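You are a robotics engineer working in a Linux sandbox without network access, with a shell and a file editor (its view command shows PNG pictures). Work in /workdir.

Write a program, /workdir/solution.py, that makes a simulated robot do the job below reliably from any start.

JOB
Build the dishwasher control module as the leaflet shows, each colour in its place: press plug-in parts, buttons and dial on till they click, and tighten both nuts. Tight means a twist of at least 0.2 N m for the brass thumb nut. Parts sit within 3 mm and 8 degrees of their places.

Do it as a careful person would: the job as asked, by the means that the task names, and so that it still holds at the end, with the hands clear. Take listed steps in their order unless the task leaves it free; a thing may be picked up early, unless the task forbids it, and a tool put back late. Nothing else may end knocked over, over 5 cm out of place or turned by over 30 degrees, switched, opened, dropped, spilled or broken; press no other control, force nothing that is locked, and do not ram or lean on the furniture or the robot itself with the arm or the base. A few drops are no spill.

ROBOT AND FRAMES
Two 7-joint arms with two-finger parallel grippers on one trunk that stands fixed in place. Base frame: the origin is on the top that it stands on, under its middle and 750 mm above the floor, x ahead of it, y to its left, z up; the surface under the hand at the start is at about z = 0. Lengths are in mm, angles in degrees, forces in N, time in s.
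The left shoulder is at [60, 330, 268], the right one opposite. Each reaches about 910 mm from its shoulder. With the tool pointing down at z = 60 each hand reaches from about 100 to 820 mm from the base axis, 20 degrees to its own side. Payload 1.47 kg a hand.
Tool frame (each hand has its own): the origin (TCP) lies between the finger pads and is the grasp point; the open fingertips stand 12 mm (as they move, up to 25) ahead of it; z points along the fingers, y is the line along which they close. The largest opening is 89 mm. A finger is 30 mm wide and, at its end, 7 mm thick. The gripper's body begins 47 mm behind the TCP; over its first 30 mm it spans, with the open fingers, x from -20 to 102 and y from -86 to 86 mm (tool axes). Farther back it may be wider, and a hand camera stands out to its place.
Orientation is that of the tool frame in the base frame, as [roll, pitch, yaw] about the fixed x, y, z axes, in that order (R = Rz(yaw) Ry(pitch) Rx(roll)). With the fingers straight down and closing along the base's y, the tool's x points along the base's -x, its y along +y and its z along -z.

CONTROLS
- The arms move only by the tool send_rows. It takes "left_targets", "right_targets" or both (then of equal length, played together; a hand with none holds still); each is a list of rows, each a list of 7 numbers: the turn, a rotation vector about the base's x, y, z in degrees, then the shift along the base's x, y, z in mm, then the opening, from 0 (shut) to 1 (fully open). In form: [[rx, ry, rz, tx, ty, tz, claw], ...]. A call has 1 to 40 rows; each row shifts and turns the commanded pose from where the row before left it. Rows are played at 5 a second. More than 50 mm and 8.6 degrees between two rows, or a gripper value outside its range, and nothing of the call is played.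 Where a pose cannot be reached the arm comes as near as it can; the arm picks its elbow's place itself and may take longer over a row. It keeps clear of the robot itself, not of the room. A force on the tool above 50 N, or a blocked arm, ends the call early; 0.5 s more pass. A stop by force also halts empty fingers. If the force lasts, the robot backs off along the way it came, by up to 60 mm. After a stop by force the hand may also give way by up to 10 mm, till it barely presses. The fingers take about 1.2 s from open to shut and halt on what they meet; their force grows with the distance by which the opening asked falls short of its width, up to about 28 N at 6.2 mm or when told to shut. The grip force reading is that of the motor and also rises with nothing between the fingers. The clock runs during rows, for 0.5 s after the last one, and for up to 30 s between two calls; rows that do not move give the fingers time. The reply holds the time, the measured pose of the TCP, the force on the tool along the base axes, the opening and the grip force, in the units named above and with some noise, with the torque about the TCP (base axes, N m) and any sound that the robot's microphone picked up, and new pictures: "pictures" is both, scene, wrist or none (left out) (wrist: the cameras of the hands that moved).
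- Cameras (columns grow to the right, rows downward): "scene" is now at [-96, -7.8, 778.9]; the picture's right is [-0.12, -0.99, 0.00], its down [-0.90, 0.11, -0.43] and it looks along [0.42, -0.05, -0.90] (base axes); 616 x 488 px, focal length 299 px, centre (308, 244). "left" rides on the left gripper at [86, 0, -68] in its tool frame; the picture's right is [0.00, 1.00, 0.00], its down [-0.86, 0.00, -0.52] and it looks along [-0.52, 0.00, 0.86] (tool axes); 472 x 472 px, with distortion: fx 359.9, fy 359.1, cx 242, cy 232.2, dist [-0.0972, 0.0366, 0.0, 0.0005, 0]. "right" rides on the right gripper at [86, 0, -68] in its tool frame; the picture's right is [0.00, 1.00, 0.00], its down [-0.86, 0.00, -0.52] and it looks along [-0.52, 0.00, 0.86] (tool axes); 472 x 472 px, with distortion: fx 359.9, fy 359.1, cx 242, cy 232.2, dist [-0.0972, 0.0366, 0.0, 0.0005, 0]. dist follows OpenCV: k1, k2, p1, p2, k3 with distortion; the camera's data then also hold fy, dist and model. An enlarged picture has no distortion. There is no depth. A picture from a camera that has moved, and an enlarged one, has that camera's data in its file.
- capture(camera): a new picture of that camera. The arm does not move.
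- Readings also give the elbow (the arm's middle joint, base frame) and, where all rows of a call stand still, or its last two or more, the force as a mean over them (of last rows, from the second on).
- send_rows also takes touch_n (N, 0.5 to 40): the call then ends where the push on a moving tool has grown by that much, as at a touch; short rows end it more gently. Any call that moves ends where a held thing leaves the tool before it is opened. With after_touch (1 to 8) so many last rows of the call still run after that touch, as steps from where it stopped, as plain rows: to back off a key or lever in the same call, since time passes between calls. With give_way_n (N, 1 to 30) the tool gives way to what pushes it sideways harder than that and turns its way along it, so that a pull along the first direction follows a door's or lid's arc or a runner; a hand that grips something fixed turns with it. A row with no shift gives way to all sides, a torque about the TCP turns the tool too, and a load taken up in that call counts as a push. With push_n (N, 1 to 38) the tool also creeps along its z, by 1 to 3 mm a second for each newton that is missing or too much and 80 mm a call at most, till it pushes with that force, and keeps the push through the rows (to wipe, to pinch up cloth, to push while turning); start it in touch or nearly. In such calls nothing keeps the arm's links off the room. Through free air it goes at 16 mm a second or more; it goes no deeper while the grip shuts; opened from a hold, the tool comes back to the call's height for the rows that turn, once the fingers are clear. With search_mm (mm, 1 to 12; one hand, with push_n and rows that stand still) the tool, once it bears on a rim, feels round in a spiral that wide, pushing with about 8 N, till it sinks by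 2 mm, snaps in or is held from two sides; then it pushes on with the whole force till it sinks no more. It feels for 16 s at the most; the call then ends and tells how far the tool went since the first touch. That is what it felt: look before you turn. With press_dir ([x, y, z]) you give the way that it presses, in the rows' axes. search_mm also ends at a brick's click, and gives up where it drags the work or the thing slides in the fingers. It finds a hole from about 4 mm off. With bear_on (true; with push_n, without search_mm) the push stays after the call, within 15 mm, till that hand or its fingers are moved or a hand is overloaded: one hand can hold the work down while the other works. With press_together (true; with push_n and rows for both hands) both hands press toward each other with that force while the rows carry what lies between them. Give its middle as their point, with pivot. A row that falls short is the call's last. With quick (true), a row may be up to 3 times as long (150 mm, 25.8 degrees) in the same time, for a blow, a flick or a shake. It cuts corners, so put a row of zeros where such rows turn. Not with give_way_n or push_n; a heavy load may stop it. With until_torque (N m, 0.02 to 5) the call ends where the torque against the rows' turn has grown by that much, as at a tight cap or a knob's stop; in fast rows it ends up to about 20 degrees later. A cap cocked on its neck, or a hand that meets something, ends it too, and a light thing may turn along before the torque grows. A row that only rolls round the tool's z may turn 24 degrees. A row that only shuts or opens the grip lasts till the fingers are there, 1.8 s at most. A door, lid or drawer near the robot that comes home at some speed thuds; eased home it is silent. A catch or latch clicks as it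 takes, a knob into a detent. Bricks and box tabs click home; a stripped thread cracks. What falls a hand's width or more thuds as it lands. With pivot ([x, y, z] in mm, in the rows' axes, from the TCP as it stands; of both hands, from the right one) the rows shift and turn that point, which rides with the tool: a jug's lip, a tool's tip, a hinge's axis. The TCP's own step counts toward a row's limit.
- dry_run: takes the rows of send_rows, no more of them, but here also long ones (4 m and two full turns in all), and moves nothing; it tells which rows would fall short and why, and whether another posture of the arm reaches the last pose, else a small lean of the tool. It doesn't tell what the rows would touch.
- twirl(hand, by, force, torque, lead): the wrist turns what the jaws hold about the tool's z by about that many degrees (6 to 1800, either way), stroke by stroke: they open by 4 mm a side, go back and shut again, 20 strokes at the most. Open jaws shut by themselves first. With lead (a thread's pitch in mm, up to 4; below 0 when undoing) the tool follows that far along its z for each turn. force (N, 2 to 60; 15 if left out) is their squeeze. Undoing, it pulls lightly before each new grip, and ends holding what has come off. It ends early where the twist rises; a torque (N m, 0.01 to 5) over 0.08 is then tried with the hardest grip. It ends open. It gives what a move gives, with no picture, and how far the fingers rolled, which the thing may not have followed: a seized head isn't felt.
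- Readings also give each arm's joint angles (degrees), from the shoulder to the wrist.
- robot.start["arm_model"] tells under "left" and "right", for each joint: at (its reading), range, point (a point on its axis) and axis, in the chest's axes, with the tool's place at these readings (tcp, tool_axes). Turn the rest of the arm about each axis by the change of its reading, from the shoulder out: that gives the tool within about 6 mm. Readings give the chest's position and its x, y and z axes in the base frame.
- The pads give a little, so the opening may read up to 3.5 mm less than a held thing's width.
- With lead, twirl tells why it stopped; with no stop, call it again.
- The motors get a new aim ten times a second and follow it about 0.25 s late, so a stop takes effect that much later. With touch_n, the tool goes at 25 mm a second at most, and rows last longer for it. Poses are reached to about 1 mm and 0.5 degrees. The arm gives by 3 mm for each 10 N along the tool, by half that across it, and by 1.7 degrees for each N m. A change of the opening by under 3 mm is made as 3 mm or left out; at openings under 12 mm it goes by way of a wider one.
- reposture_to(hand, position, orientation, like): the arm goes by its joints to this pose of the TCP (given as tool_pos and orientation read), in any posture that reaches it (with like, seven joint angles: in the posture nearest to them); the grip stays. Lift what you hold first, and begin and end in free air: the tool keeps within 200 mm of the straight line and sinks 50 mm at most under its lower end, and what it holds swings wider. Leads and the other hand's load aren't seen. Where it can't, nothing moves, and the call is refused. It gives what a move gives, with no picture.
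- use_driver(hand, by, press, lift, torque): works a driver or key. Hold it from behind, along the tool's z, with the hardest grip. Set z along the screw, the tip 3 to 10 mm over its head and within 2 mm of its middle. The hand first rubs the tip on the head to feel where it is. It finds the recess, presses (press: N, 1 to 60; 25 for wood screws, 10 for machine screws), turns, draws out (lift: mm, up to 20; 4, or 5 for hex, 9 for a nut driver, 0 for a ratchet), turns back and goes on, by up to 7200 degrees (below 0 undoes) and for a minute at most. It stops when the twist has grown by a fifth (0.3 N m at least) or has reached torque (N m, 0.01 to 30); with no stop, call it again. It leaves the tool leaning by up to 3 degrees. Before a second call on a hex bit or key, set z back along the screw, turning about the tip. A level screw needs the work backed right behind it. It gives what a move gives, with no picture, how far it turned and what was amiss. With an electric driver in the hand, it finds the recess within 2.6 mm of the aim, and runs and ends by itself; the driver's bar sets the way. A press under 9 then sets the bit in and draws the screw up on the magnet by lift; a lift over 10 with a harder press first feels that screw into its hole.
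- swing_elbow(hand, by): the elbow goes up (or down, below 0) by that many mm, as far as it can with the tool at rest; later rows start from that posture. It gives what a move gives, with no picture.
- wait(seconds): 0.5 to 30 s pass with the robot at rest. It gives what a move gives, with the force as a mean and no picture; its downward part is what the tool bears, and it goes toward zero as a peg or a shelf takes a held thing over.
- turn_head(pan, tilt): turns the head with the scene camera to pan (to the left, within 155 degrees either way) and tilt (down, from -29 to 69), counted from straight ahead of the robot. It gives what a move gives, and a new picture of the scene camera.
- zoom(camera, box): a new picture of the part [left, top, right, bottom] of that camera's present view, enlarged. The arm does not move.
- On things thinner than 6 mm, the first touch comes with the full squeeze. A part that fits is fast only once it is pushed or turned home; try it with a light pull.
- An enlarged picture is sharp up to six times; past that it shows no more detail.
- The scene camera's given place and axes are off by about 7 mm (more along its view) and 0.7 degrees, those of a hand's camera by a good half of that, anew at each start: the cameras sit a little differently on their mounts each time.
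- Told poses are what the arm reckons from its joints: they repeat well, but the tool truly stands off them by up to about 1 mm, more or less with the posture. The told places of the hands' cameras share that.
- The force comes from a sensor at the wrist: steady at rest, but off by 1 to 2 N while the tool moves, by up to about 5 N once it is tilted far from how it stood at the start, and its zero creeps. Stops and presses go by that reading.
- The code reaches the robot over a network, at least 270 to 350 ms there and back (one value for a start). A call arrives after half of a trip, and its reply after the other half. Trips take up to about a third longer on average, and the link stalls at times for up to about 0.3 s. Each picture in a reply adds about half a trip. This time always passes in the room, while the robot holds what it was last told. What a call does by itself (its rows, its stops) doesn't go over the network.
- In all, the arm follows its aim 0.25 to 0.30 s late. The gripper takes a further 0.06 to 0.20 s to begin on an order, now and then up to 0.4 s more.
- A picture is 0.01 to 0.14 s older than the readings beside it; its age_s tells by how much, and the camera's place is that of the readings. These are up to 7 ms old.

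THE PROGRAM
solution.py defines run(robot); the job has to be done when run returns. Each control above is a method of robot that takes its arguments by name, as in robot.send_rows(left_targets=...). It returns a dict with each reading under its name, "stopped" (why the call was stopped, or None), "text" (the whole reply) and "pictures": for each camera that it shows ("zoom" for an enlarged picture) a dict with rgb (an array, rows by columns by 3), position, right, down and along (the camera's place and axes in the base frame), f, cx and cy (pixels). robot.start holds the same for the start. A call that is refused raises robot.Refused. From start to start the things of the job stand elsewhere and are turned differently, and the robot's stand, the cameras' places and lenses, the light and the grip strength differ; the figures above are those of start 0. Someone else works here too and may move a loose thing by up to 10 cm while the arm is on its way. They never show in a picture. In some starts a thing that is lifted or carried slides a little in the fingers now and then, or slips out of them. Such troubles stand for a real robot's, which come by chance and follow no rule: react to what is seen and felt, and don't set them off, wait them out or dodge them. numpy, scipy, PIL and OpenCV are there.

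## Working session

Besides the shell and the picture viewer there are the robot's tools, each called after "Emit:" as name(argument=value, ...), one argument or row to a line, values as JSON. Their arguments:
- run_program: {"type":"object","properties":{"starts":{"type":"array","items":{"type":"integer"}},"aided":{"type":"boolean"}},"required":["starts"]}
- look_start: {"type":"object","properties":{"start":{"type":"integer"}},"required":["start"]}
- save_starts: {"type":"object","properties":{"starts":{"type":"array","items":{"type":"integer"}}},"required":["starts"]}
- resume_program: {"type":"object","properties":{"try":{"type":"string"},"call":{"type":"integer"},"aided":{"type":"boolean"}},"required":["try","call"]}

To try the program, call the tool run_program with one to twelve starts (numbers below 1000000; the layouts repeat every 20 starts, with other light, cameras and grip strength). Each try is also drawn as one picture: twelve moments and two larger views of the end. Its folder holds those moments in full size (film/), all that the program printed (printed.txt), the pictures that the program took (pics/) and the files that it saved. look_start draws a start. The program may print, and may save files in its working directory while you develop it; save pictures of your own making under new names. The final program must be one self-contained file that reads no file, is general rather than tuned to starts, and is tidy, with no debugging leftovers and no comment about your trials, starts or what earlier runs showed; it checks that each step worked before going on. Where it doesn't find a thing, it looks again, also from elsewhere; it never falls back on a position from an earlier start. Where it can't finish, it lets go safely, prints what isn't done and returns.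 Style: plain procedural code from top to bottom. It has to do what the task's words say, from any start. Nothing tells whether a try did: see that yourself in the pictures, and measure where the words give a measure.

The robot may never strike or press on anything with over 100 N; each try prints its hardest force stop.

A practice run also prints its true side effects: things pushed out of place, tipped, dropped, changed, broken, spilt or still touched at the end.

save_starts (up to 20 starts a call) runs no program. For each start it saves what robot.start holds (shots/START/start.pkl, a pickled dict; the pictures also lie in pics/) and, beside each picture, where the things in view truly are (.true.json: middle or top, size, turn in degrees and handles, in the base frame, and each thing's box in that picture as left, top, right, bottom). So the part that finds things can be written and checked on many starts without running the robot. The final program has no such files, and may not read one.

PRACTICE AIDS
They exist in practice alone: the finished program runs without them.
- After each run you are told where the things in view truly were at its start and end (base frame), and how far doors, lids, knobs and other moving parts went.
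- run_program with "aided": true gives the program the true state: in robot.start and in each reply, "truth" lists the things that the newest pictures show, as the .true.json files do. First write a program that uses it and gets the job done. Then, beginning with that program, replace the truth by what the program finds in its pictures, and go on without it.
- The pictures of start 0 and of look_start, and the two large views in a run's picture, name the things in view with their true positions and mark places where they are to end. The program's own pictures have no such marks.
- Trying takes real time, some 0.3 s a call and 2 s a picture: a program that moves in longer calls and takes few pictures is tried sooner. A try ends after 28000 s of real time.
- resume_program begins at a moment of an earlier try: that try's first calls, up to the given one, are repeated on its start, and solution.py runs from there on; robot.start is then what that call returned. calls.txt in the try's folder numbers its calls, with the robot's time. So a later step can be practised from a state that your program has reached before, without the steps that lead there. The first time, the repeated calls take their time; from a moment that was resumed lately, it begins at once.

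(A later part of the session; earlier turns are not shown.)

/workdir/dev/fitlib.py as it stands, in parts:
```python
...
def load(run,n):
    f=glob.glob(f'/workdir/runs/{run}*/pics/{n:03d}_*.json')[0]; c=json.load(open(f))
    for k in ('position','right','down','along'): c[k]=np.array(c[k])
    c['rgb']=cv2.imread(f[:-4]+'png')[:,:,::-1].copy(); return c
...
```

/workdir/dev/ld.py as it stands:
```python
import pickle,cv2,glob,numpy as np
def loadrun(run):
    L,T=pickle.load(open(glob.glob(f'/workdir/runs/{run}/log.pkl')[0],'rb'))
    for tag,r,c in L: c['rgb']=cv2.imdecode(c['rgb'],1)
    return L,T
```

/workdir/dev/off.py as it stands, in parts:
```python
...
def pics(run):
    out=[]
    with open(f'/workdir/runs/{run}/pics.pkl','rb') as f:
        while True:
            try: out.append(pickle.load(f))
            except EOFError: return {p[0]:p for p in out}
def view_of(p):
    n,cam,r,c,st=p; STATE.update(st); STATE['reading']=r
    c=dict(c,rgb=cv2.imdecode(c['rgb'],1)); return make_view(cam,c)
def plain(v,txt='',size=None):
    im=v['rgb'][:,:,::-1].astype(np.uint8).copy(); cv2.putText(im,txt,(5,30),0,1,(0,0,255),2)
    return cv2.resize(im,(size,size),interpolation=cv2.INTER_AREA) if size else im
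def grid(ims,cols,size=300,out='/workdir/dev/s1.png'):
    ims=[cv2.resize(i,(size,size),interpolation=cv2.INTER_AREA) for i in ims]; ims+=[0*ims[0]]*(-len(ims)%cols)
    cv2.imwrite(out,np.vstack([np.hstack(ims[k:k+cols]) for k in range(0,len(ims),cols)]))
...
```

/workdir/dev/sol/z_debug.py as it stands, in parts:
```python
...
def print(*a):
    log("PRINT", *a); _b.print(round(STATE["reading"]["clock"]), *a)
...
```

```bash
cd /workdir; cat dev/sol/h_fit.py; cat dev/sol/z_debug.py; cat dev/lg.sh
```

```text
# ---------------------------------------------------------------------------------------------
# Fitting
# ---------------------------------------------------------------------------------------------

TIGHT_TORQUE = .3
SEAT_ROOM = 190
LONGEST_SLIDE = 42


def add_to_unit(step):
    """Counts the step as done, and its thing as a piece of the unit."""
    x, y, z = (inverse(STATE["unit"]) @ seat_of(step))[:3, 3]
    solids = [(a + x, b + y, width, depth, low + z, high + z, rounded)
              for a, b, width, depth, low, high, rounded in spec_of(step[0])["solids"]]
    STATE["built"] = dict(size=STATE["built"]["size"], solids=STATE["built"]["solids"] + solids)
    STATE["steps"].pop(0)


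def seat_room(unit, steps):
    """How far the seats of these steps keep from the arms' columns."""
    seats = carry(unit, [step[1:] for step in steps])
    return min(np.hypot(*(seats - shoulder_of(hand)).T[:2]).min() for hand in HANDS)


def roomier_place():
    """A free place, close to where the unit stood at first, that gives its seats more room; or None."""
    unit, room, options = STATE["unit"], room_maps(STATE["unit"]), []
    foot = block_points((-140, -80, 5), (140, 80, 5), 8)
    for distance, way, angle in product((14, 28, LONGEST_SLIDE), range(0, 360, 15), (0, -8, 8, -16, 16)):
        place = shift(*distance * turn("z", way)[:3, 0]) @ STATE["homes"]["unit"] @ turn("z", angle)
        space = seat_room(place, STATE["steps"])
        if space > seat_room(unit, STATE["steps"]) + 8 and crowding(room, carry(place, foot)) < 10:
            options.append((min(space, SEAT_ROOM + 15) - distance / 10 - abs(angle) / 4, place))
    return best_of(options, None)[1]


def slide_unit(place):
    """Slides the unit along the bench by the grip of the board or the fascia, whichever is on top."""
    top = [step for step in STEPS if not is_small(step[0]) and step not in STATE["steps"]][-1]
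    grips = [dict(grip, gap=4) for grip in grips_on(dict(name=top[0], pose=seat_of(top)), "move")]
    grip = dict(cost=BARRED)
    for hand in HANDS:
        grip = cheapest(hand, grips, room_maps(STATE["unit"]), grip)
    if grip["cost"] >= BARRED:
        raise Setback("the housing can't be reached")
    hand, hold = grip["hand"], inverse(grip["tool"]) @ STATE["unit"]
    measure_unit(hand, azimuth_of(grip["tool"]))
    grip["tool"] = STATE["unit"] @ inverse(hold)
    travel(hand, raised(grip["tool"], HOVER), grip["joints"])
    STATE["stale"] = True
    if close_on(grip) and abs(opening_of(hand) - grip["width"]) < 3:
        glide(hand, place @ inverse(hold), 2, touch_n=20)
        STATE["unit"] = laid_flat(tool_pose(hand) @ hold, 0)
    set_jaws(hand, grip["width"] + 2 * grip["gap"])
    lift(hand, HOVER)


def explain_shift(view, expected, pose):
    """Along the line of sight, puts a part at the expected height or, if that leaves it too far out, below."""
    axes = view["tool"][:3, :3]
    offset, sight = (pose - expected)[:3, 3] @ axes, (pose - eye_of(view))[:3, 3] @ axes
    level, slid = offset - sight * offset[2] / sight[2], offset - sight * offset[0] / sight[0]
    return shift(*axes @ (slid if level[0] > 1.4 else level)) @ expected


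def check_hold(view):
    """Measures how the load sits in the fingers: it may have slid down, and a large one may have swung."""
    load, tool = STATE["load"], view["tool"]
    shape, expected, axes = shape_of(load["name"]), tool @ load["hold"], tool[:3, :3]
    if is_small(load["name"]):
        fits = [refine(view, shape, raised(expected, -slide), (1, .3, .2, 0, 0, 0), axes) for slide in range(0, 9, 2)]
        fits = [(quality, explain_shift(view, expected, pose)) for quality, pose in fits]
    else:
        fits = [refine(view, shape, expected, (1, .3, .2, 1, 1, 1), axes)]
        guesses = [nudged(expected, np.r_[0, 0, 0, 0, swing, 0], axes) for swing in range(-20, 21, 4)]
        fits += [refine(view, shape, start, (2, .3, 2, 1, 8, 1), axes)
                 for start in likely_placings(view, shape, guesses, 9, 1, axes.T[::2])[:5]]
    quality, pose = best_of([(fits[0][0] + .03, fits[0][1]), *fits[1:]], expected)
    if quality > .35:
        load["hold"] = inverse(tool) @ pose
    if not alike(tool @ load["hold"], expected, 20, 15):
        raise Setback(f"the {load['name']} has swung in the fingers")


def check_seat(view, step):
    """Measures where the unit stands by the surroundings of a seat."""
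    name, x, y, _ = step
    nearby = [solid for solid in STATE["built"]["solids"]
              if abs(solid[0] - x) < solid[2] / 2 + 70 and abs(solid[1] - y) < solid[3] / 2 + 70]
    width, depth, height = spec_of(name)["size"]
    along, _, ahead = STATE["load"]["hold"][:3, 3]
    view["screens"].append(box(along, 0, width + 2, depth + 2, ahead - height / 2 - 1, ahead + height / 2 + 1))
    shape = make_shape([(a - x, b - y, *rest) for a, b, *rest in nearby], 2)
    quality, pose = fit_flat(view, shape, STATE["unit"] @ shift(x, y, 0), 6, (-1.5, 0, 1.5), slack=(9, 9, 0, 0, 0, 1))
    if quality < .33:
        STATE["stale"] = True
        raise Setback("the housing isn't where it was")
    STATE["unit"] = pose @ shift(-x, -y, 0)


def carry_to_seat(step):
    """Takes the load to above its seat; gives the turn at which it is to go in."""
    load = STATE["load"]
    plan = plan_seating(load["hand"], step, load["hold"], load["width"], room_maps())
    if plan["cost"] >= BARRED:
        raise Setback(f"the seat of the {step[0]} can't be reached")
    travel(load["hand"], raised(plan["tool"], HOVER), plan["joints"])
    return plan["angle"]


def seated_tool(step, angle):
    return seat_of(step) @ turn("z", angle) @ inverse(STATE["load"]["hold"])


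def height_over(hand, tool):
    return tool_pose(hand)[2, 3] - tool[2, 3]


def feel_down(hand, radius):
    """Presses down lightly while going round in small circles and turning a little to and fro."""
    phases = np.linspace(0, 2 * np.pi, 31)
    radii = radius * np.minimum(np.minimum(phases, phases[::-1]), 1)
    path = np.zeros((len(phases), 6))
    path[:, 2:5] = radii[:, None] * np.c_[.4 * np.sin(2 * phases), np.cos(3 * phases), np.sin(3 * phases)]
    play(hand, np.diff(path, axis=0), push_n=5, press_dir=[0, 0, -1])


def lay_in(step):
    """Lowers the board or the fascia over the studs, feeling for them where it catches."""
    hand = STATE["load"]["hand"]
    carry_to_seat(step)
    check_hold(photograph(hand))
    go(hand, raised(seated_tool(step, 0), 52), 15)
    go(hand, raised(seated_tool(step, 0), 46))
    for radius in (0, 0, 1.2, 2, 2.8):
        if radius:
            feel_down(hand, radius)
        glide(hand, raised(seated_tool(step, 0), -4), 1.5, touch_n=5)
        check_hold(photograph(hand))
        if abs(height_over(hand, seated_tool(step, 0))) < 2.5:
            let_go(6)
            add_to_unit(step)
            lift(hand, HOVER)
            return
    glide(hand, raised(seated_tool(step, 0), HOVER), 10)
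    raise Setback(f"the {step[0]} didn't go down over the studs")


def start_in(step, leeway):
    """Lowers a small part until it is within the leeway of its seat."""
    hand, angle = STATE["load"]["hand"], carry_to_seat(step)
    for _ in range(3):
        go(hand, raised(seated_tool(step, angle), 32), 25)
        view = close_up(hand, seat_of(step)[:3, 3] + 10 * UP, 110)
        check_hold(view)
        check_seat(view, step)
        tool = seated_tool(step, angle)
        go(hand, raised(tool, 14), 10)
        STATE["clicked"] = False
        glide(hand, raised(tool, 9), 2.5, touch_n=3) and glide(hand, raised(tool, -5), 1, touch_n=3)
        if height_over(hand, tool) > leeway:
            play(hand, np.zeros((2, 6)), push_n=8 if step[0] == "nut" else 14, search_mm=3)
        if STATE["clicked"] or height_over(hand, tool) <= leeway:
            return
        lift(hand, 20)
    raise Setback(f"the {step[0]} didn't find its seat")


def press_with_fingertips(hand, step):
    """Presses on a part that sits in its seat but hasn't clicked."""
    top = seat_of(step)[:3, 3] + UP * spec_of(step[0])["size"][2] / 2
    tool = shift(*top) @ pointing(azimuth_of(tool_pose(hand))) @ shift(0, 0, -tip_length(0))
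    go(hand, raised(tool, 14), 15)
    set_jaws(hand, 0)
    glide(hand, raised(tool, -3), 1, touch_n=3)
    for force in (31, 37, 37):
        if not STATE["clicked"]:
            push(hand, force, 10)


def press_in(step):
    """Presses a plug-in part, a button cap or the dial home until it clicks."""
    hand = STATE["load"]["hand"]
    start_in(step, 3.5)
    for force in (22,) if step in PLUG_INS else (14, 22):
        if not STATE["clicked"]:
            push(hand, force)
    push(hand, 1, 6)
    let_go(3)
    try:
        if not STATE["clicked"]:
            lift(hand, 25)
            press_with_fingertips(hand, step)
    finally:
        add_to_unit(step)
        if not STATE["clicked"]:
            STATE["faults"].append(f"the {step[0]} is in its place but didn't click")
    lift(hand, HOVER)


def roll(hand, angle, rate, **options):
    """Rolls the tool about its fingers' line; gives how far it went and whether it was stopped."""
    before, count = tool_pose(hand), int(np.ceil(abs(angle) / rate))
    reply = play(hand, [np.r_[before[:3, 2] * angle / count, 0, 0, 0]] * count, **options)
    return angle + wrap(azimuth_of(before) - azimuth_of(tool_pose(hand)) - angle), bool(reply["stopped"])


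def regrip_nut(hand, start, sunk):
    """Lets go of a nut, rolls back to the start of the stroke and grips it again, so much lower."""
    set_jaws(hand, PARTS["nut"]["size"][0] + 8)
    back = (azimuth_of(start) - azimuth_of(tool_pose(hand)) + 30) % 360 - 30
    if back > 8:
        roll(hand, -back, 23)
    go(hand, raised(start, -sunk))
    set_jaws(hand, 0)


def twist_on(hand):
    return -np.dot(STATE["reading"][hand + "_wrist_torque"], tool_pose(hand)[:3, 2])


def screw_on(step):
    """Starts a nut on its stud, runs it down stroke by stroke and tightens it."""
    hand = STATE["load"]["hand"]
    start_in(step, THREAD_LENGTH + 1.3)
    push(hand, 4, 5)
    room, tool = room_maps(), tool_pose(hand)
    wrist = joints_of(hand)[6] * STATE["arms"][hand]["axis"][0][2]
    stroke = max(clear_roll(hand, tool, wrist, 1, room), 24)
    back = min(clear_roll(hand, tool, wrist, -1, room), 168 - stroke)
    tips = step[3] + THREAD_LENGTH + PARTS["nut"]["bare"] + 1
    start = shift(*tool[:2, 3], tips + tip_length(opening_of(hand))) @ pointing(azimuth_of(tool) + back)
    STATE["load"] = None
    add_to_unit(step)
    fault = "a nut is on its stud but isn't tight"
    STATE["faults"].append(fault)
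    turns, full = 0, THREAD_LENGTH / THREAD_PITCH
    while turns < full + 4:
        rolled, snug = roll(hand, stroke, 23 if turns + stroke / 360 < full - .7 else 6, until_torque=.12)
        turns, stroke, back = turns + rolled / 360, stroke + back, 0
        regrip_nut(hand, start, min(turns, full) * THREAD_PITCH)
        if snug:
            slack = twist_on(hand)
            rolled, tight = roll(hand, min(stroke, 58), 1.5, until_torque=TIGHT_TORQUE)
            if turns > full - 1.5 and (tight or twist_on(hand) - slack > .8 * TIGHT_TORQUE):
                STATE["faults"].remove(fault)
                break
            turns += rolled / 360
            regrip_nut(hand, start, min(turns, full) * THREAD_PITCH)
        play(hand, [(0, 0, 0, 0, 0, -1)])
    set_jaws(hand, PARTS["nut"]["size"][0] + 8)
    lift(hand, HOVER)


# ---- dev only
import time as _time, pickle as _pickle, builtins as _b, traceback as _tb
np.set_printoptions(precision=1, suppress=True, linewidth=250)
def log(*a):
    with open("log.txt", "a") as f: f.write(f"{STATE.get('reading', {}).get('clock', 0):7.1f} " + " ".join(str(x) for x in a) + "\n")
def print(*a):
    log("PRINT", *a); _b.print(round(STATE["reading"]["clock"]), *a)
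def _pt(T): return f"{T[:3, 3]} az{azimuth_of(T):.0f} t{tilt_of(T):.1f}"
def _pp(T): return f"{T[:3, 3]} yaw{heading(T[:3, 0]):.1f} lean{lean_of(T):.1f}"
def _tw(T): return np.r_[T[:3, 3], Rotation.from_matrix(T[:3, :3]).as_rotvec(degrees=True)]
_N = [0]; _PICS = []
_call = call
def call(control, **a):
    _N[0] += 1
    try: r = _call(control, **a)
    except Exception as e:
        _N[0] -= not isinstance(e, Setback)
        log(f"#{_N[0]}", control, "EXC", type(e).__name__, str(e)[:200], {k: np.round(v) for k, v in a.items() if k in ("position", "like")})
        if isinstance(e, Setback): log("    at", [_pt(tool_pose(h)) for h in STATE["out"]], STATE["reading"].get("stopped"), STATE["reading"].get("heard"))
        raise
    if control == "dry_run":
        _N[0] -= 1; log("    dry", "NO" if "no clear" in r["text"] else "ok"); return r
    h = a.get("hand") or ("left" if "left_targets" in a else "right" if "right_targets" in a else None)
    if h:
        o = {k: v for k, v in a.items() if k in ("touch_n", "push_n", "search_mm", "until_torque")}
        extra = f"j{np.round(joints_of(h))} like{np.round(a['like'])}" if "like" in a else f"F{r[h + '_force']} Tz{r[h + '_wrist_torque'][2]}"
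        log(f"#{_N[0]}", h[0], control[:4], len(a.get(h + "_targets", [])), o or "", _pt(tool_pose(h)), extra, "o", r[h + "_opening"], r.get("heard") or "", "STOP " + r["stopped"][:75] if r["stopped"] else "")
    for c in r.get("pictures", {}).values():
        c = dict(c); c["rgb"] = cv2.imencode(".jpg", c["rgb"], [cv2.IMWRITE_JPEG_QUALITY, 97, cv2.IMWRITE_JPEG_SAMPLING_FACTOR, cv2.IMWRITE_JPEG_SAMPLING_FACTOR_444])[1]
        st = {k: STATE[k] for k in ("mount", "unit", "trays", "load", "steps", "calibrated", "things", "fallen", "built")}; st["built"] = {k: st["built"][k] for k in ("size", "solids")}
        with open("pics.pkl", "ab") as f: _pickle.dump((_N[0], a["camera"], {k: v for k, v in STATE["reading"].items() if k not in ("pictures", "text", "arm_model")}, c, st), f)
        log(f"#{_N[0]}", control, a["camera"])
    return r
def _spy(name, show):
    f = globals()[name]
    def g(*a, **k):
        t = _time.process_time(); r = f(*a, **k); s = show(r, *a, **k)
        if s: log("   ", name, s, f"({_time.process_time() - t:.1f}s)")
        return r
    globals()[name] = g
_spy("identify", lambda r, v, p, *a: f"{np.round(p[:2])} -> " + (f"{r['name']} q{r['quality']:.2f} {_pp(r['pose'])}" if r else "None"))
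_spy("surety", lambda r, n, v, q, p: f"{n} {q:.2f} {r:.2f} {_pp(p)}")
_spy("find_large", lambda r, n, v: f"{n} " + (_pp(r) if r is not None else "None"))
_spy("calibrate", lambda r, h, *a: f"{h} q{r[0]:.2f} {_pp(r[1])} mount {_tw(STATE['mount'][h])}")
_spy("plan_grip", lambda r, t, *a: f"{t['name']} cost {r['cost']:.1f} " + (f"{r['hand']} {r['aim']} gap{r['gap']} {_pt(r['tool'])}" if "hand" in r else ""))
_spy("plan_setting_down", lambda r, l: f"cost {r['cost']:.1f} " + (_pt(r["tool"]) if "hand" in r else ""))
_spy("measure_unit", lambda r, *a: _pp(STATE["unit"]))
_spy("add_to_unit", lambda r, s: f"DONE {s} clicked {STATE['clicked']}")
_spy("seated_tool", lambda r, *a: _pt(r))
_spy("fit_from_two_sides", lambda r, v, o, n, p: f"{n} q{r[0]:.2f} {_pp(r[1])}")
_spy("find_on_unit", lambda r, n: f"{n} " + str([(round(t["quality"], 2), _pp(t["pose"])) for t in STATE["things"] if t["name"] == n and covers_unit(t)]))
_spy("take_stock", lambda r: f"missing {missing_names()} doubtful {[(t['name'], t['pose'][:3, 3]) for t in STATE['things'] if not is_sure(t)]}")
_Q = []
_fit_flat = fit_flat
def fit_flat(*a, **k):
    r = _fit_flat(*a, **k); _Q.append(r[0]); return r
_refine = refine; _R = []
def refine(*a, **k):
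    r = _refine(*a, **k); _R.append(r); return r
_check_hold = check_hold
def check_hold(view):
    _R.clear(); old = STATE["load"]["hold"]
    try: _check_hold(view)
    finally:
        d = lambda p: _tw(inverse(view["tool"]) @ p @ inverse(old) @ shift(*old[:3, 3])) - np.r_[old[:3, 3], 0, 0, 0]
        s = best_of(_R[1:], _R[0][1]); log("    check_hold", STATE["load"]["name"], f"q{_R[0][0]:.2f}", d(_R[0][1]), f"slid q{s[0]:.2f}", d(s[1]))
_check_seat = check_seat
def check_seat(view, step):
    old = seat_of(step)
    try: _check_seat(view, step)
    finally: log("    check_seat", step[0], f"q{_Q[-1]:.2f}", _tw(inverse(old) @ seat_of(step))[[0, 1, 5]])
_spy("look_again", lambda r, h, t, e: None if is_small(t["name"]) else f"{t['name']} q{_Q[-1]:.2f} {_pp(t['pose'])}")
_work_on = work_on
def work_on(step):
    log("== ROUND", step)
    if step[0] == STOP_AT or STATE["reading"]["clock"] > CAP: raise KeyboardInterrupt
    _work_on(step)
_run = run
STOP_AT = None; CAP = 3200
def run(robot):
    try: _run(robot)
    except KeyboardInterrupt: pass
    except Exception: log(_tb.format_exc()); _b.print(_tb.format_exc()[-600:])
DROP = False; _DROPPED = set()
_begin = begin
def begin(robot):
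    _begin(robot)
    if DROP:
        rng = np.random.default_rng(int(abs(sum(robot.start["left_joint angles"])) * 1000))
        plug, late = [PLUG_INS[k] for k in rng.permutation(10)], [(NUTS + KNOBS)[k] for k in rng.permutation(7)]
        STATE["steps"] = [STEPS[0], *plug, STEPS[11], *late] if rng.random() < .55 else [STEPS[0], STEPS[11], *late, *plug]
_carry_to_seat = carry_to_seat
def carry_to_seat(step):
    r = _carry_to_seat(step)
    if DROP and is_small(step[0]) and step not in _DROPPED:
        _DROPPED.add(step); h = STATE["load"]["hand"]; log("TEST DROP", step)
        set_jaws(h, STATE["load"]["width"] + 8); set_jaws(h, 0)
    return r
_spy("slide_unit", lambda r, p: f"goal {_pp(p)} now {_pp(STATE['unit'])}")
SHORT = False
_begin3 = begin
def begin(robot):
    _begin3(robot)
    if SHORT: STATE["steps"] = [STEPS[0], PLUG_INS[8], STEPS[11], NUTS[1], KNOBS[4]]
_carry3 = carry_to_seat; _rng = np.random.default_rng()
def carry_to_seat(step):
    r = _carry3(step)
    if SHORT and not is_small(step[0]):
        a, d, y = _rng.uniform(0, 6.28), _rng.uniform(1.0, 1.8), _rng.uniform(-.5, .5); log("TEST OFFSET", step[0], round(d * np.cos(a), 1), round(d * np.sin(a), 1), round(y, 2))
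        STATE["unit"] = shift(d * np.cos(a), d * np.sin(a), 0) @ STATE["unit"] @ turn("z", y)
    return r
_add3 = add_to_unit
def add_to_unit(step):
    _add3(step)
    if SHORT and step[0] == "fascia": STATE["steps"][0] = min(NUTS, key=lambda s: seat_room(STATE["unit"], [s]))
_roll3 = roll
def roll(hand, angle, rate, **o):
    slack = twist_on(hand); r = _roll3(hand, angle, rate, **o)
    if SHORT and o.get("until_torque") == TIGHT_TORQUE and r[1]:
        a0, out = azimuth_of(tool_pose(hand)), [round(r[0], 1), round(twist_on(hand) - slack, 2)]
        for k in range(14):
            play(hand, [np.r_[tool_pose(hand)[:3, 2] * 1.5, 0, 0, 0], np.zeros(6), np.zeros(6)]); t = twist_on(hand) - slack
            out.append((round(float(wrap(a0 - azimuth_of(tool_pose(hand)))), 1), round(float(t), 2)))
            if t > .33: break
        log("TEST CURVE", out)
    return r
RESUME = None
_begin2 = begin
def begin(robot):
    if RESUME is None: return _begin2(robot)
    import base64, zlib
    d = _pickle.loads(zlib.decompress(base64.b64decode(RESUME)))
    STATE.update(robot=robot, reading=robot.start, stale=False, surveys=1, failures=[], faults=[], clicked=False, homes={}, refusals=[])
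    STATE.update(d); STATE["claw"] = {h: 0. if STATE["load"] and STATE["load"]["hand"] == h else min(1., opening_of(h) / 88.7) for h in HANDS}
    for l in STATE["lens"].values(): l["rgb"] = np.zeros((472, 472, 3))
    note_clutter(np.array([MAP_PLACES[..., 0] > 460] * 3))
#!/bin/bash
# lg.sh RUN from to : compact log between robot times
awk -v a=$2 -v b=$3 '$1>=a && $1<=b' /workdir/runs/$1/log.txt | grep -v "capture\| zoom " | sed 's/ like\[[^]]*\] o/ o/; s/STOP stopped in row \([0-9]*\) ([a-z]* hand): the force on the tool changed.*/TOUCH\1/; s/  */ /g; s/ ([0-9.]*s)//; s/'"'"'//g; s/ Tz-\?0.0[0-2]\? / /' | cut -c1-${4:-170}
```

```bash
cd /workdir; dev/lg.sh 021_start4 250 1060 150 | grep -v "identify\|dry\|surety" | grep "ROUND\|PRINT\|STOP\|TOUCH\|repo\|EXC\|take_stock" | awk 'NR<=110' | sed 's/ j\[.*//' 
```

```text
 263.6 PRINT Setback: the fingers didnt get hold of the blue plug
 263.6 == ROUND (blue plug, 58, 42, 22)
 267.4 #134 l repo 0 [229.6 660.4 340.1] az60 t0.1
 269.7 #135 r repo 0 [ 380. -539.9 329.5] az-0 t35.9
 272.7 #137 r repo 0 [ 379.9 -320.1 329. ] az0 t36.1
 275.7 #139 r repo 0 [380. -99.3 329.4] az0 t36.0
 277.9 #141 r repo 0 [254.7 -99.7 320.1] az0 t28.6
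 281.0 #143 r repo 0 [ 254.9 -320.1 319.9] az-0 t28.2
 284.2 #145 r repo 0 [ 255.3 -540.1 319.7] az0 t28.0
 287.4 #147 r repo 0 [ 229.6 -659.9 340. ] az-60 t0.0
 289.8 #148 l repo 0 [305. 390.1 334.7] az34 t16.8
 291.8 #149 l repo 0 [379.4 119.6 329.3] az-0 t36.1
 296.9 #152 l repo 0 [379.4 330.4 329. ] az-0 t35.9
 300.2 #154 l repo 0 [379.7 560.3 329.9] az-0 t35.9
 302.6 #156 l repo 0 [254.3 560.1 320.1] az-0 t28.3
 305.9 #158 l repo 0 [254.9 330.1 320. ] az-0 t28.1
 308.9 #160 l repo 0 [255.3 119.6 320. ] az-0 t28.0
 325.3 #162 l repo 0 [254.9 330.1 320.4] az-0 t28.2
 333.6 #169 l repo 0 [253.7 560.6 320. ] az-0 t28.3
 342.3 #178 l repo 0 [379.8 560.9 329.6] az-0 t35.6
 342.3 take_stock missing [] doubtful []
 348.9 #180 l repo 0 [463.6 501.2 114.6] az147 t-15.1
 365.5 #189 l repo 0 [288.3 462.7 128.9] az120 t-15.0
 369.8 #191 l send 9 {touch_n: 4} [288.9 462.8 50.1] az120 t-14.9 F[0.2, -0.2, 1.2] o 18.2 TOUCH8
 373.3 == ROUND (blue plug, 58, 42, 22)
 376.8 #194 l repo 0 [300.9 465.8 121.4] az29 t-9.9
 382.3 #196 l repo 0 [283. 466.6 120.9] az166 t-10.2
 389.6 #200 l send 7 {touch_n: 4} [282.9 465.7 54.4] az166 t-9.6 F[-0.3, -0.7, 1.0] Tz0.03 o 24.1 TOUCH5
 392.7 PRINT Setback: the fingers didnt get hold of the blue plug
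 392.7 == ROUND (blue plug, 58, 42, 22)
 396.3 #203 l repo 0 [229.4 660.4 340.3] az60 t-0.0
 398.7 #204 r repo 0 [ 465.6 -659.7 329.5] az-0 t35.9
 401.3 #206 r repo 0 [ 464.9 -439.5 330.1] az0 t35.9
 404.4 #208 r repo 0 [ 464.5 -219.9 329.5] az0 t35.7
 406.7 #210 r repo 0 [ 339.4 -219.9 320. ] az-0 t28.1
 409.8 #212 r repo 0 [ 340.7 -440.3 320.5] az0 t27.9
 412.6 #214 r repo 0 [ 340.4 -660.1 319.7] az0 t28.0
 415.7 #216 r repo 0 [ 230. -659.7 340.3] az-60 t-0.0
 418.3 #217 l repo 0 [347. 329.6 334.7] az35 t17.2
 420.9 #218 l repo 0 [464.8 1.2 329.9] az0 t36.1
 426.2 #221 l repo 0 [464.8 210.1 329.3] az0 t36.1
 429.5 #223 l repo 0 [464.5 440.4 329.8] az-0 t36.2
 431.9 #225 l repo 0 [340.4 439.7 319.8] az-0 t28.4
 435.1 #227 l repo 0 [340.2 209.5 319.7] az0 t27.9
 438.5 #229 l repo 0 [341. 1. 320.1] az-0 t28.0
 456.4 #233 l repo 0 [340.1 211.1 319.4] az0 t27.7
 460.7 #235 l repo 0 [340.3 439.9 320. ] az-0 t28.4
 460.7 take_stock missing [] doubtful []
 469.5 #239 l repo 0 [283.5 466. 121.3] az165 t-10.2
 477.2 #243 l send 7 {touch_n: 4} [283.9 466.6 54.2] az166 t-9.7 F[-0.4, -0.6, 1.1] o 23.8 TOUCH5
 480.2 PRINT Setback: the fingers didnt get hold of the blue plug
 480.2 == ROUND (blue plug, 58, 42, 22)
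 483.9 #246 l repo 0 [229. 659.7 340.1] az60 t0.1
 486.3 #247 r repo 0 [ 424.3 -600.3 329.4] az0 t36.2
 489.1 #249 r repo 0 [ 424.6 -379.5 329.4] az0 t36.3
 492.1 #251 r repo 0 [ 424.9 -159.3 329.1] az-0 t35.9
 494.3 #253 r repo 0 [ 300.2 -160.1 319.2] az-0 t28.2
 497.5 #255 r repo 0 [ 300.4 -379.7 320. ] az0 t28.0
 500.4 #257 r repo 0 [ 300.4 -600.3 320. ] az-0 t28.0
 503.6 #259 r repo 0 [ 229.5 -660.2 340. ] az-60 t-0.0
 506.1 #260 l repo 0 [327.2 358.6 335.2] az35 t17.0
 508.9 #261 l repo 0 [424.6 61. 329.3] az0 t36.0
 514.5 #264 l repo 0 [424.7 270.5 329.3] az0 t36.1
 517.5 #266 l repo 0 [424.8 500.6 329.7] az-0 t36.0
 519.7 #268 l repo 0 [300.1 500.4 320.3] az0 t28.4
 523.0 #270 l repo 0 [300.9 270.1 319.3] az-0 t28.0
 525.8 #272 l repo 0 [300.3 59.9 319.9] az-0 t28.1
 541.9 #274 l repo 0 [300.6 270.4 318.8] az0 t28.0
 551.2 #282 l repo 0 [299.9 500.9 320.7] az0 t28.4
 567.6 #298 l repo 0 [229.5 660.6 340.1] az60 t0.1
 569.8 #299 r repo 0 [ 300.2 -379.9 319.5] az0 t28.0
 575.0 #303 r repo 0 [ 300. -159.7 319.2] az0 t28.0
 575.0 take_stock missing [] doubtful []
 580.8 #305 r repo 0 [ 229.4 -660.4 340. ] az-60 t0.1
 583.2 #306 l repo 0 [295.4 463.2 120.1] az-15 t-0.1
 590.4 #310 l send 7 {touch_n: 4} [295.5 463.6 55.1] az-15 t0.1 F[0.3, 0.2, 0.7] o 24.4 TOUCH5
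 593.5 PRINT Setback: the fingers didnt get hold of the blue plug
 593.5 == ROUND (blue plug, 58, 42, 22)
 595.7 #313 l repo 0 [229.6 660.7 340.2] az60 t0.3
 598.0 #314 r repo 0 [ 380.4 -539.8 329.2] az-0 t35.9
 601.1 #316 r repo 0 [ 379.5 -319.6 329.5] az-0 t36.0
 604.3 #318 r repo 0 [379.6 -99.6 329.3] az-0 t36.0
 606.6 #320 r repo 0 [ 255.3 -100.4 320.1] az0 t28.4
 609.7 #322 r repo 0 [ 255.2 -320.2 319.3] az-0 t27.9
 613.1 #324 r repo 0 [ 255.3 -540.1 319.3] az0 t27.9
 616.2 #326 r repo 0 [ 229.6 -660.2 339.8] az-60 t0.1
 618.6 #327 l repo 0 [304.6 389.8 334.8] az34 t16.9
 620.7 #328 l repo 0 [379.5 119.6 329.6] az0 t36.1
 625.7 #331 l repo 0 [380.1 330.3 329.8] az-0 t36.1
 628.6 #333 l repo 0 [379.9 560.2 329.5] az0 t36.1
 630.9 #335 l repo 0 [255.5 559.9 319.7] az0 t28.1
 634.2 #337 l repo 0 [255.4 329.6 319.8] az0 t28.1
 637.5 #339 l repo 0 [255.2 119.7 320.1] az-0 t28.0
 655.2 #341 l repo 0 [255.7 329.4 319.9] az0 t28.3
 663.6 #348 l repo 0 [255.5 560.1 319.9] az0 t28.3
 663.6 take_stock missing [] doubtful []
 669.3 #350 l repo 0 [295.4 463.7 119.8] az76 t-0.0
 673.2 #352 l repo 0 [306.4 460.7 121.9] az-15 t-9.8
 680.1 #356 l send 7 {touch_n: 4} [307.2 460.7 56. ] az-14 t-9.8 F[-0.3, -0.2, 0.3] o 23.8 TOUCH5
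 683.2 PRINT Setback: the fingers didnt get hold of the blue plug
 683.2 == ROUND (blue plug, 58, 42, 22)
 685.2 #359 l repo 0 [229.4 660.7 339.9] az60 t0.0
 687.6 #360 r repo 0 [ 465.3 -660.1 329.4] az-0 t35.7
 690.2 #362 r repo 0 [ 464.7 -439.4 329.8] az0 t36.2
 693.2 #364 r repo 0 [ 465. -220.1 329.2] az0 t35.8
 695.4 #366 r repo 0 [ 340. -219.7 319.6] az-0 t28.2
 698.6 #368 r repo 0 [ 340.1 -440.5 319.6] az0 t28.1
 701.9 #370 r repo 0 [ 341.1 -659.5 319.8] az0 t28.1
 705.9 #372 r repo 0 [ 229.6 -659.9 340.3] az-60 t0.1
 708.6 #373 l repo 0 [347.3 330.1 334.1] az35 t17.0
```

```bash
cd /workdir; cat dev/off.py | head -60; ls runs/021_start4 runs/021_start4/film | head -40
```

```text
import sys,glob,time,pickle; sys.path.insert(0,'/workdir/dev')
for f in sorted(glob.glob('/workdir/dev/sol/[a-y]_*.py')): exec(compile(open(f).read(),f,'exec'))
from ld import loadrun; from sheet import sheet
np.set_printoptions(precision=2,suppress=True,linewidth=200)
def reset(): STATE.update(mount={h:np.eye(4) for h in HANDS},things=[],trays=[])
def V(r,c):
    STATE['reading']=r
    h=min(HANDS,key=lambda h:np.linalg.norm(np.array(r[h+'_tool_pos'])-c['position']))
    return make_view(h,c)
def draw(v,shape,pose,txt='',k=1):
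    im=cv2.resize(v['rgb'][:,:,::-1].astype(np.uint8),None,fx=k,fy=k); P,_=visible_edges(v,shape,pose)
    for u,w in (project(v,carry(pose,P))+.5)*k-.5: cv2.circle(im,(int(u*16),int(w*16)),18,(255,0,255),-1,cv2.LINE_AA,4)
    cv2.putText(im,txt,(5,24),0,.8,(0,0,255),2); return im
def tw(T): return np.r_[T[:3,3],Rotation.from_matrix(T[:3,:3]).as_rotvec(degrees=True)]
ALL=sorted({n for n,*_ in PLUG_INS+NUTS+KNOBS})
def setup(s,L,fast=True):
    M=pickle.load(open('/workdir/dev/mounts.pkl','rb')); STATE['mount']=M[s]
    import os
    f=f'/workdir/dev/cache/{s}.pkl'; os.makedirs('/workdir/dev/cache',exist_ok=True)
    if not os.path.exists(f):
        vs=[V(r,c) for tag,r,c in L if tag=='survey']; D={}
        D['trays']=[fit_large('tray',vs,g,3)[1] for sc,g in rough_places('tray',vs) if sc>.45]
        for n in ('housing','board','fascia'):
            D[n]=max(((sc*q,p) for sc,g in rough_places(n,vs) for q,p in [fit_large(n,vs,shift(0,0,8*(n!='housing'))@g,12)]),key=lambda e:e[0])[1]
        pickle.dump(D,open(f,'wb'))
    D=pickle.load(open(f,'rb')); STATE['trays']=D['trays']; return D
def pics(run):
    out=[]
    with open(f'/workdir/runs/{run}/pics.pkl','rb') as f:
        while True:
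            try: out.append(pickle.load(f))
            except EOFError: return {p[0]:p for p in out}
def view_of(p):
    n,cam,r,c,st=p; STATE.update(st); STATE['reading']=r
    c=dict(c,rgb=cv2.imdecode(c['rgb'],1)); return make_view(cam,c)
def plain(v,txt='',size=None):
    im=v['rgb'][:,:,::-1].astype(np.uint8).copy(); cv2.putText(im,txt,(5,30),0,1,(0,0,255),2)
    return cv2.resize(im,(size,size),interpolation=cv2.INTER_AREA) if size else im
def grid(ims,cols,size=300,out='/workdir/dev/s1.png'):
    ims=[cv2.resize(i,(size,size),interpolation=cv2.INTER_AREA) for i in ims]; ims+=[0*ims[0]]*(-len(ims)%cols)
    cv2.imwrite(out,np.vstack([np.hstack(ims[k:k+cols]) for k in range(0,len(ims),cols)]))
def idlog(run):
    import re; out=[]; n=None
    for l in open(f'/workdir/runs/{run}/log.txt'):
        m=re.search(r'#(\d+) zoom',l)
        if m: n=int(m[1])
        m=re.search(r'identify \[([^]]*)\] -> (.*) \(',l)
        if m: out.append((n,np.array(m[1].split(),float),m[2]))
    return out
runs/021_start4:
calls.txt
film
film.png
log.txt
pics
pics.pkl
printed.txt
solution.py

runs/021_start4/film:
00_0s.png
01_37s.png
02_74s.png
03_127s.png
04_177s.png
05_250s.png
06_325s.png
07_453s.png
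08_634s.png
09_827s.png
10_917s.png
11_1052s.png
```

```bash
cd /workdir; cat > /tmp/a.py <<'E'
exec(open('/workdir/dev/off.py').read())
P=pics('021_start4'); ims=[]
for n,p in P.items():
    r=p[2]
    if p[1]=='right' and p[3].get('dist') is not None and r['right_tool_pos'][2]>300 and -330<r['right_tool_pos'][1]<-90 and r['right_tool_pos'][0]>370:
        v=view_of(p); ims.append(plain(v,f"{r['clock']:.0f} {np.round(r['right_tool_pos'][:2])}"))
print(len(ims)); grid(ims[:15],5,280)
E
OMP_NUM_THREADS=1 python3 /tmp/a.py
```

```text
12
```

View /workdir/dev/s1.png

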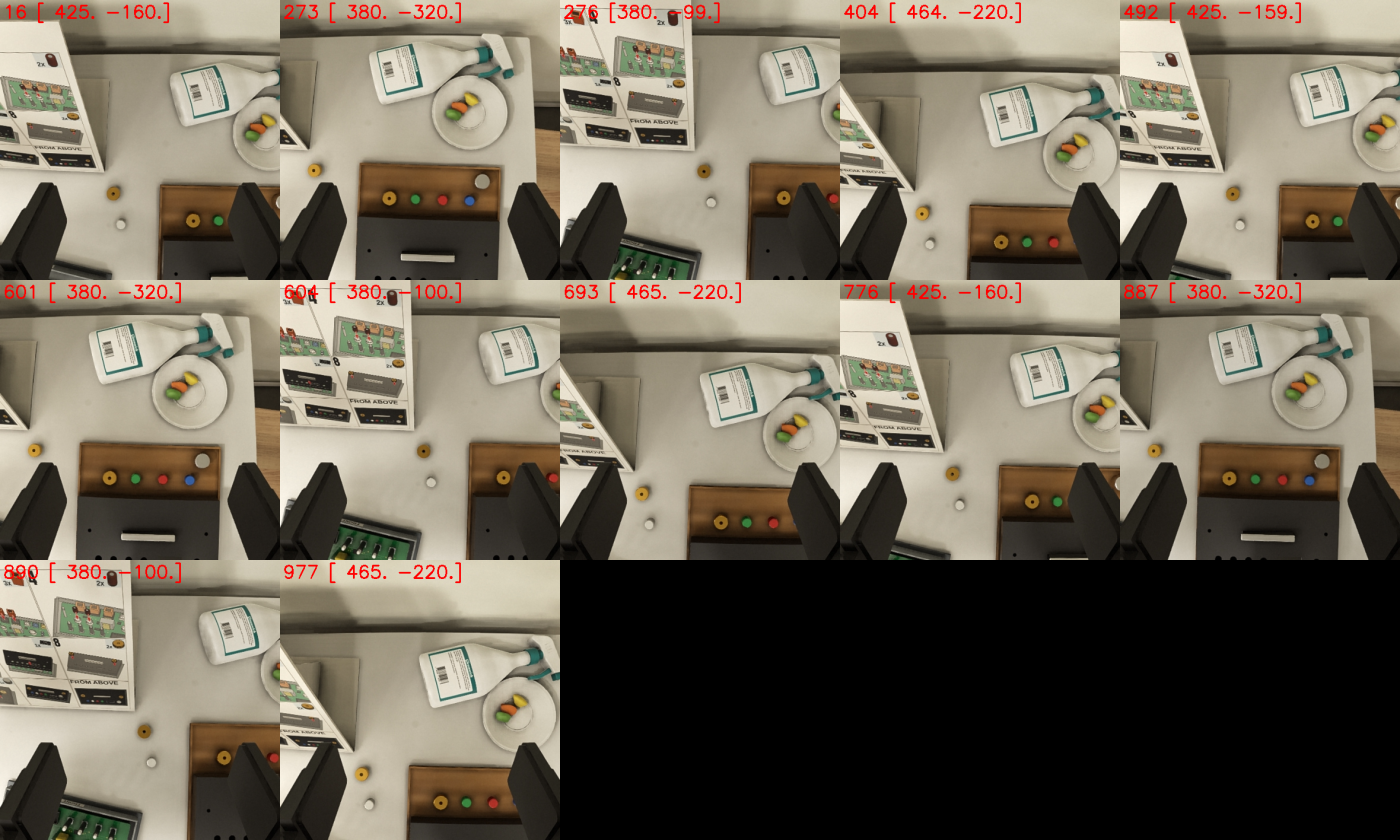

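```bash
cd /workdir; head -14 runs/021_start4/log.txt | cut -c1-220; ls runs | grep "start4$\|start14$\|start24$\|start34$"; for r in $(ls runs | grep "start4$\|start14$" | tail -5); do echo $r; head -4 runs/$r/log.txt 2>/dev/null| cut -c1-200; done; ls runs/021_start4/pics | head; python3 - <<'E'
import pickle,glob
for s in (4,14):
    try:
        d=pickle.load(open(f'/workdir/shots/{s}/start.pkl','rb'))
        print(s,{k:d[k] for k in d if 'pos' in k or 'orient' in k or 'joint' in k or 'elbow' in k})
    except Exception as e: print(e)
E
```

```text
    1.2 #1 l send 2  [186.2 710.1 331.7] az180 t0.0 F[0.0, 0.1, 0.1] Tz0.0 o 88.8  
    3.0 #2 r send 4  [ 549.2 -329.4  320.2] az180 t0.0 F[0.0, 0.1, 0.1] Tz0.0 o 88.8  
    3.0 == ROUND ('board', 0, 0, 18)
    6.4 #3 l repo 0  [229.3 659.3 339.6] az60 t0.3 j[-64. -21.   1. 120.   0.  81.  -3.] like[-63. -21.   0. 119.   0.  82.  -3.] o 88.8  
   10.1 #4 r repo 0  [ 424.1 -600.3  329.6] az0 t36.1 j[-47. -24.   1. 134.  35.  48. -65.] like[-47. -24.   1. 134.  35.  48. -65.] o 88.8  
   10.1 #5 capture right
   12.8 #6 r repo 0  [ 424.9 -379.6  329.4] az-0 t36.0 j[-11. -49.   0. 154.  10.  40. -16.] like[-11. -49.   1. 154.  10.  40. -16.] o 88.8  
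   12.8 #7 capture right
   15.9 #8 r repo 0  [ 424.7 -159.9  329.7] az-0 t35.8 j[ 35. -38.  -2. 146. -29.  45.  49.] like[ 34. -38.  -1. 146. -28.  44.  49.] o 88.8  
   15.9 #9 capture right
   18.1 #10 r repo 0  [ 299.7 -159.8  320.2] az-0 t28.2 j[ 47. -56.   2. 152. -21.  66.  54.] like[ 49. -55.   1. 152. -22.  67.  56.] o 88.8  
   18.1 #11 capture right
   21.4 #12 r repo 0  [ 300.4 -380.7  319.6] az-0 t28.0 j[-18. -74.  -1. 160.   8.  69. -20.] like[-19. -74.  -0. 159.   9.  69. -20.] o 88.8  
   21.4 #13 capture right
007_start4
012_start4
013_start4
014_start4
015_start4
017_start14
017_start4
021_start4
014_start4
015_start4
    1.2 #1 l send 2  [186.2 710.1 331.7] az180 t0.0 F[0.0, 0.1, -0.1] Tz0.0 o 88.8  
    2.9 #2 r send 4  [ 549.  -329.8  319.7] az180 t0.0 F[0.0, 0.2, 0.1] Tz0.0 o 88.8  
    2.9 == ROUND ('board', 0, 0, 18)
    6.5 #3 l repo 0  [229.6 659.7 340.2] az60 t0.1 j[-63. -21.   1. 119.   0.  82.  -3.] like[-63. -21.   0. 119.   0.  82.  -3.] o 88.8  
017_start14
    1.2 #1 l send 2  [339.9 525.3 348.8] az180 t0.1 F[0.1, 0.0, 0.1] Tz0.0 o 88.8  
    2.4 #2 r send 2  [384.2  75.8 320.2] az180 t0.0 F[-0.5, -0.2, -0.4] Tz0.0 o 88.8  
    2.4 == ROUND ('board', 0, 0, 18)
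    6.4 #3 l repo 0  [230.  659.4 340.3] az60 t-0.1 j[-64. -21.   1. 119.   0.  82.  -3.] like[-63. -21.   0. 119.   0.  82.  -3.] o 88.8  
017_start4
    1.2 #1 l send 2  [186.2 710.1 331.7] az180 t0.0 F[0.0, 0.1, -0.1] Tz0.0 o 88.8  
    2.9 #2 r send 4  [ 549.  -329.8  319.7] az180 t0.0 F[0.0, 0.2, 0.1] Tz0.0 o 88.8  
    2.9 == ROUND ('board', 0, 0, 18)
    6.5 #3 l repo 0  [229.6 659.7 340.2] az60 t0.1 j[-63. -21.   1. 119.   0.  82.  -3.] like[-63. -21.   0. 119.   0.  82.  -3.] o 88.8  
021_start4
    1.2 #1 l send 2  [186.2 710.1 331.7] az180 t0.0 F[0.0, 0.1, 0.1] Tz0.0 o 88.8  
    3.0 #2 r send 4  [ 549.2 -329.4  320.2] az180 t0.0 F[0.0, 0.1, 0.1] Tz0.0 o 88.8  
    3.0 == ROUND ('board', 0, 0, 18)
    6.4 #3 l repo 0  [229.3 659.3 339.6] az60 t0.3 j[-64. -21.   1. 120.   0.  81.  -3.] like[-63. -21.   0. 119.   0.  82.  -3.] o 88.8  
000_left.json
000_left.png
000_right.json
000_right.png
000_scene.json
000_scene.png
006_right.json
006_right.png
009_right.json
009_right.png
4 {'left_tool_pos': [186.2, 710.1, 331.7], 'left_orientation': [-180.0, 0.0, -180.0], 'left_joint angles': [-73.8, -15.3, 1.9, 115.7, 0.5, 79.6, 107.9], 'left_elbow': [54.0, 303.8, 564.9], 'right_tool_pos': [549.3, -329.9, 215.9], 'right_orientation': [180.0, 0.0, 180.0], 'right_joint angles': [-73.6, 51.1, 96.9, 109.8, -51.1, 82.9, -143.9], 'right_elbow': [172.9, -530.0, 457.0], 'chest position': [-0.2, -0.1, 268.0]}
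14 {'left_tool_pos': [339.9, 525.3, 348.8], 'left_orientation': [-179.9, -0.1, 180.0], 'left_joint angles': [-54.3, -27.4, 14.6, 122.1, 6.8, 84.7, 138.2], 'left_elbow': [18.0, 249.1, 551.8], 'right_tool_pos': [384.2, 75.7, 316.5], 'right_orientation': [-180.0, 0.0, -180.0], 'right_joint angles': [46.6, 7.9, 5.2, 92.8, -0.7, 79.3, -128.1], 'right_elbow': [120.0, -260.0, 551.0], 'chest position': [0.2, -0.1, 268.0]}
```

```bash
cd /workdir; cat > /tmp/a.py <<'E'
exec(open('/workdir/dev/off.py').read())
ims=[]
for run in ('015_start4','017_start4','021_start4'):
    P=pics(run)
    ims.append(cv2.imread(f'/workdir/runs/{run}/pics/000_scene.png'))
    for n in list(P)[:3]:
        p=P[n]; r=p[2]; v=view_of(p); ims.append(plain(v,f"{run[:3]} {r['clock']:.0f} {np.round(r['right_tool_pos'][:2])}"))
grid(ims,4,330)
E
OMP_NUM_THREADS=1 python3 /tmp/a.py; for r in 015 017 021; do sed -n 4,9p runs/${r}_start4/log.txt | cut -c1-200; done; head -12 runs/021_start4/calls.txt | cut -c1-200
```

```text
    6.5 #3 l repo 0  [229.6 659.7 340.2] az60 t0.1 j[-63. -21.   1. 119.   0.  82.  -3.] like[-63. -21.   0. 119.   0.  82.  -3.] o 88.8  
   12.0 #4 r repo 0  [ 300.  -160.   319.8] az0 t28.0 j[ 47. -56.   2. 152. -20.  66.  54.] like[ 49. -55.   1. 152. -22.  67.  56.] o 88.8  
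   12.0 #5 capture right
   15.3 #6 r repo 0  [ 300.4 -379.7  320.2] az-0 t27.9 j[-18. -74.  -1. 159.   8.  69. -20.] like[-19. -74.  -0. 159.   9.  69. -20.] o 88.8  
   15.3 #7 capture right
   18.2 #8 r repo 0  [ 299.6 -600.7  319.8] az-0 t28.0 j[-59. -36.  -3. 140.  25.  64. -70.] like[-62. -36.  -0. 140.  27.  64. -72.] o 88.8  
    6.5 #3 l repo 0  [229.6 659.7 340.2] az60 t0.1 j[-63. -21.   1. 119.   0.  82.  -3.] like[-63. -21.   0. 119.   0.  82.  -3.] o 88.8  
   12.1 #4 r repo 0  [ 300.4 -160.1  320.1] az-0 t28.1 j[ 47. -56.   2. 152. -21.  66.  54.] like[ 49. -55.   1. 152. -22.  67.  56.] o 88.8  
   12.1 #5 capture right
   15.3 #6 r repo 0  [ 300.3 -380.3  320.2] az0 t28.0 j[-18. -74.  -1. 159.   8.  69. -20.] like[-19. -74.  -0. 159.   9.  69. -20.] o 88.8  
   15.3 #7 capture right
   18.1 #8 r repo 0  [ 300.2 -600.2  320.1] az-0 t28.1 j[-59. -36.  -3. 140.  26.  64. -70.] like[-62. -36.  -0. 140.  27.  64. -72.] o 88.8  
    6.4 #3 l repo 0  [229.3 659.3 339.6] az60 t0.3 j[-64. -21.   1. 120.   0.  81.  -3.] like[-63. -21.   0. 119.   0.  82.  -3.] o 88.8  
   10.1 #4 r repo 0  [ 424.1 -600.3  329.6] az0 t36.1 j[-47. -24.   1. 134.  35.  48. -65.] like[-47. -24.   1. 134.  35.  48. -65.] o 88.8  
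   10.1 #5 capture right
   12.8 #6 r repo 0  [ 424.9 -379.6  329.4] az-0 t36.0 j[-11. -49.   0. 154.  10.  40. -16.] like[-11. -49.   1. 154.  10.  40. -16.] o 88.8  
   12.8 #7 capture right
   15.9 #8 r repo 0  [ 424.7 -159.9  329.7] az-0 t35.8 j[ 35. -38.  -2. 146. -29.  45.  49.] like[ 34. -38.  -1. 146. -28.  44.  49.] o 88.8  
1 1.2 s send_rows
2 3.0 s send_rows
3 6.4 s reposture_to
4 10.1 s reposture_to
5 10.5 s capture
6 12.8 s reposture_to
7 13.2 s capture
8 15.9 s reposture_to
9 16.3 s capture
10 18.1 s reposture_to
11 18.6 s capture
12 21.4 s reposture_to
```

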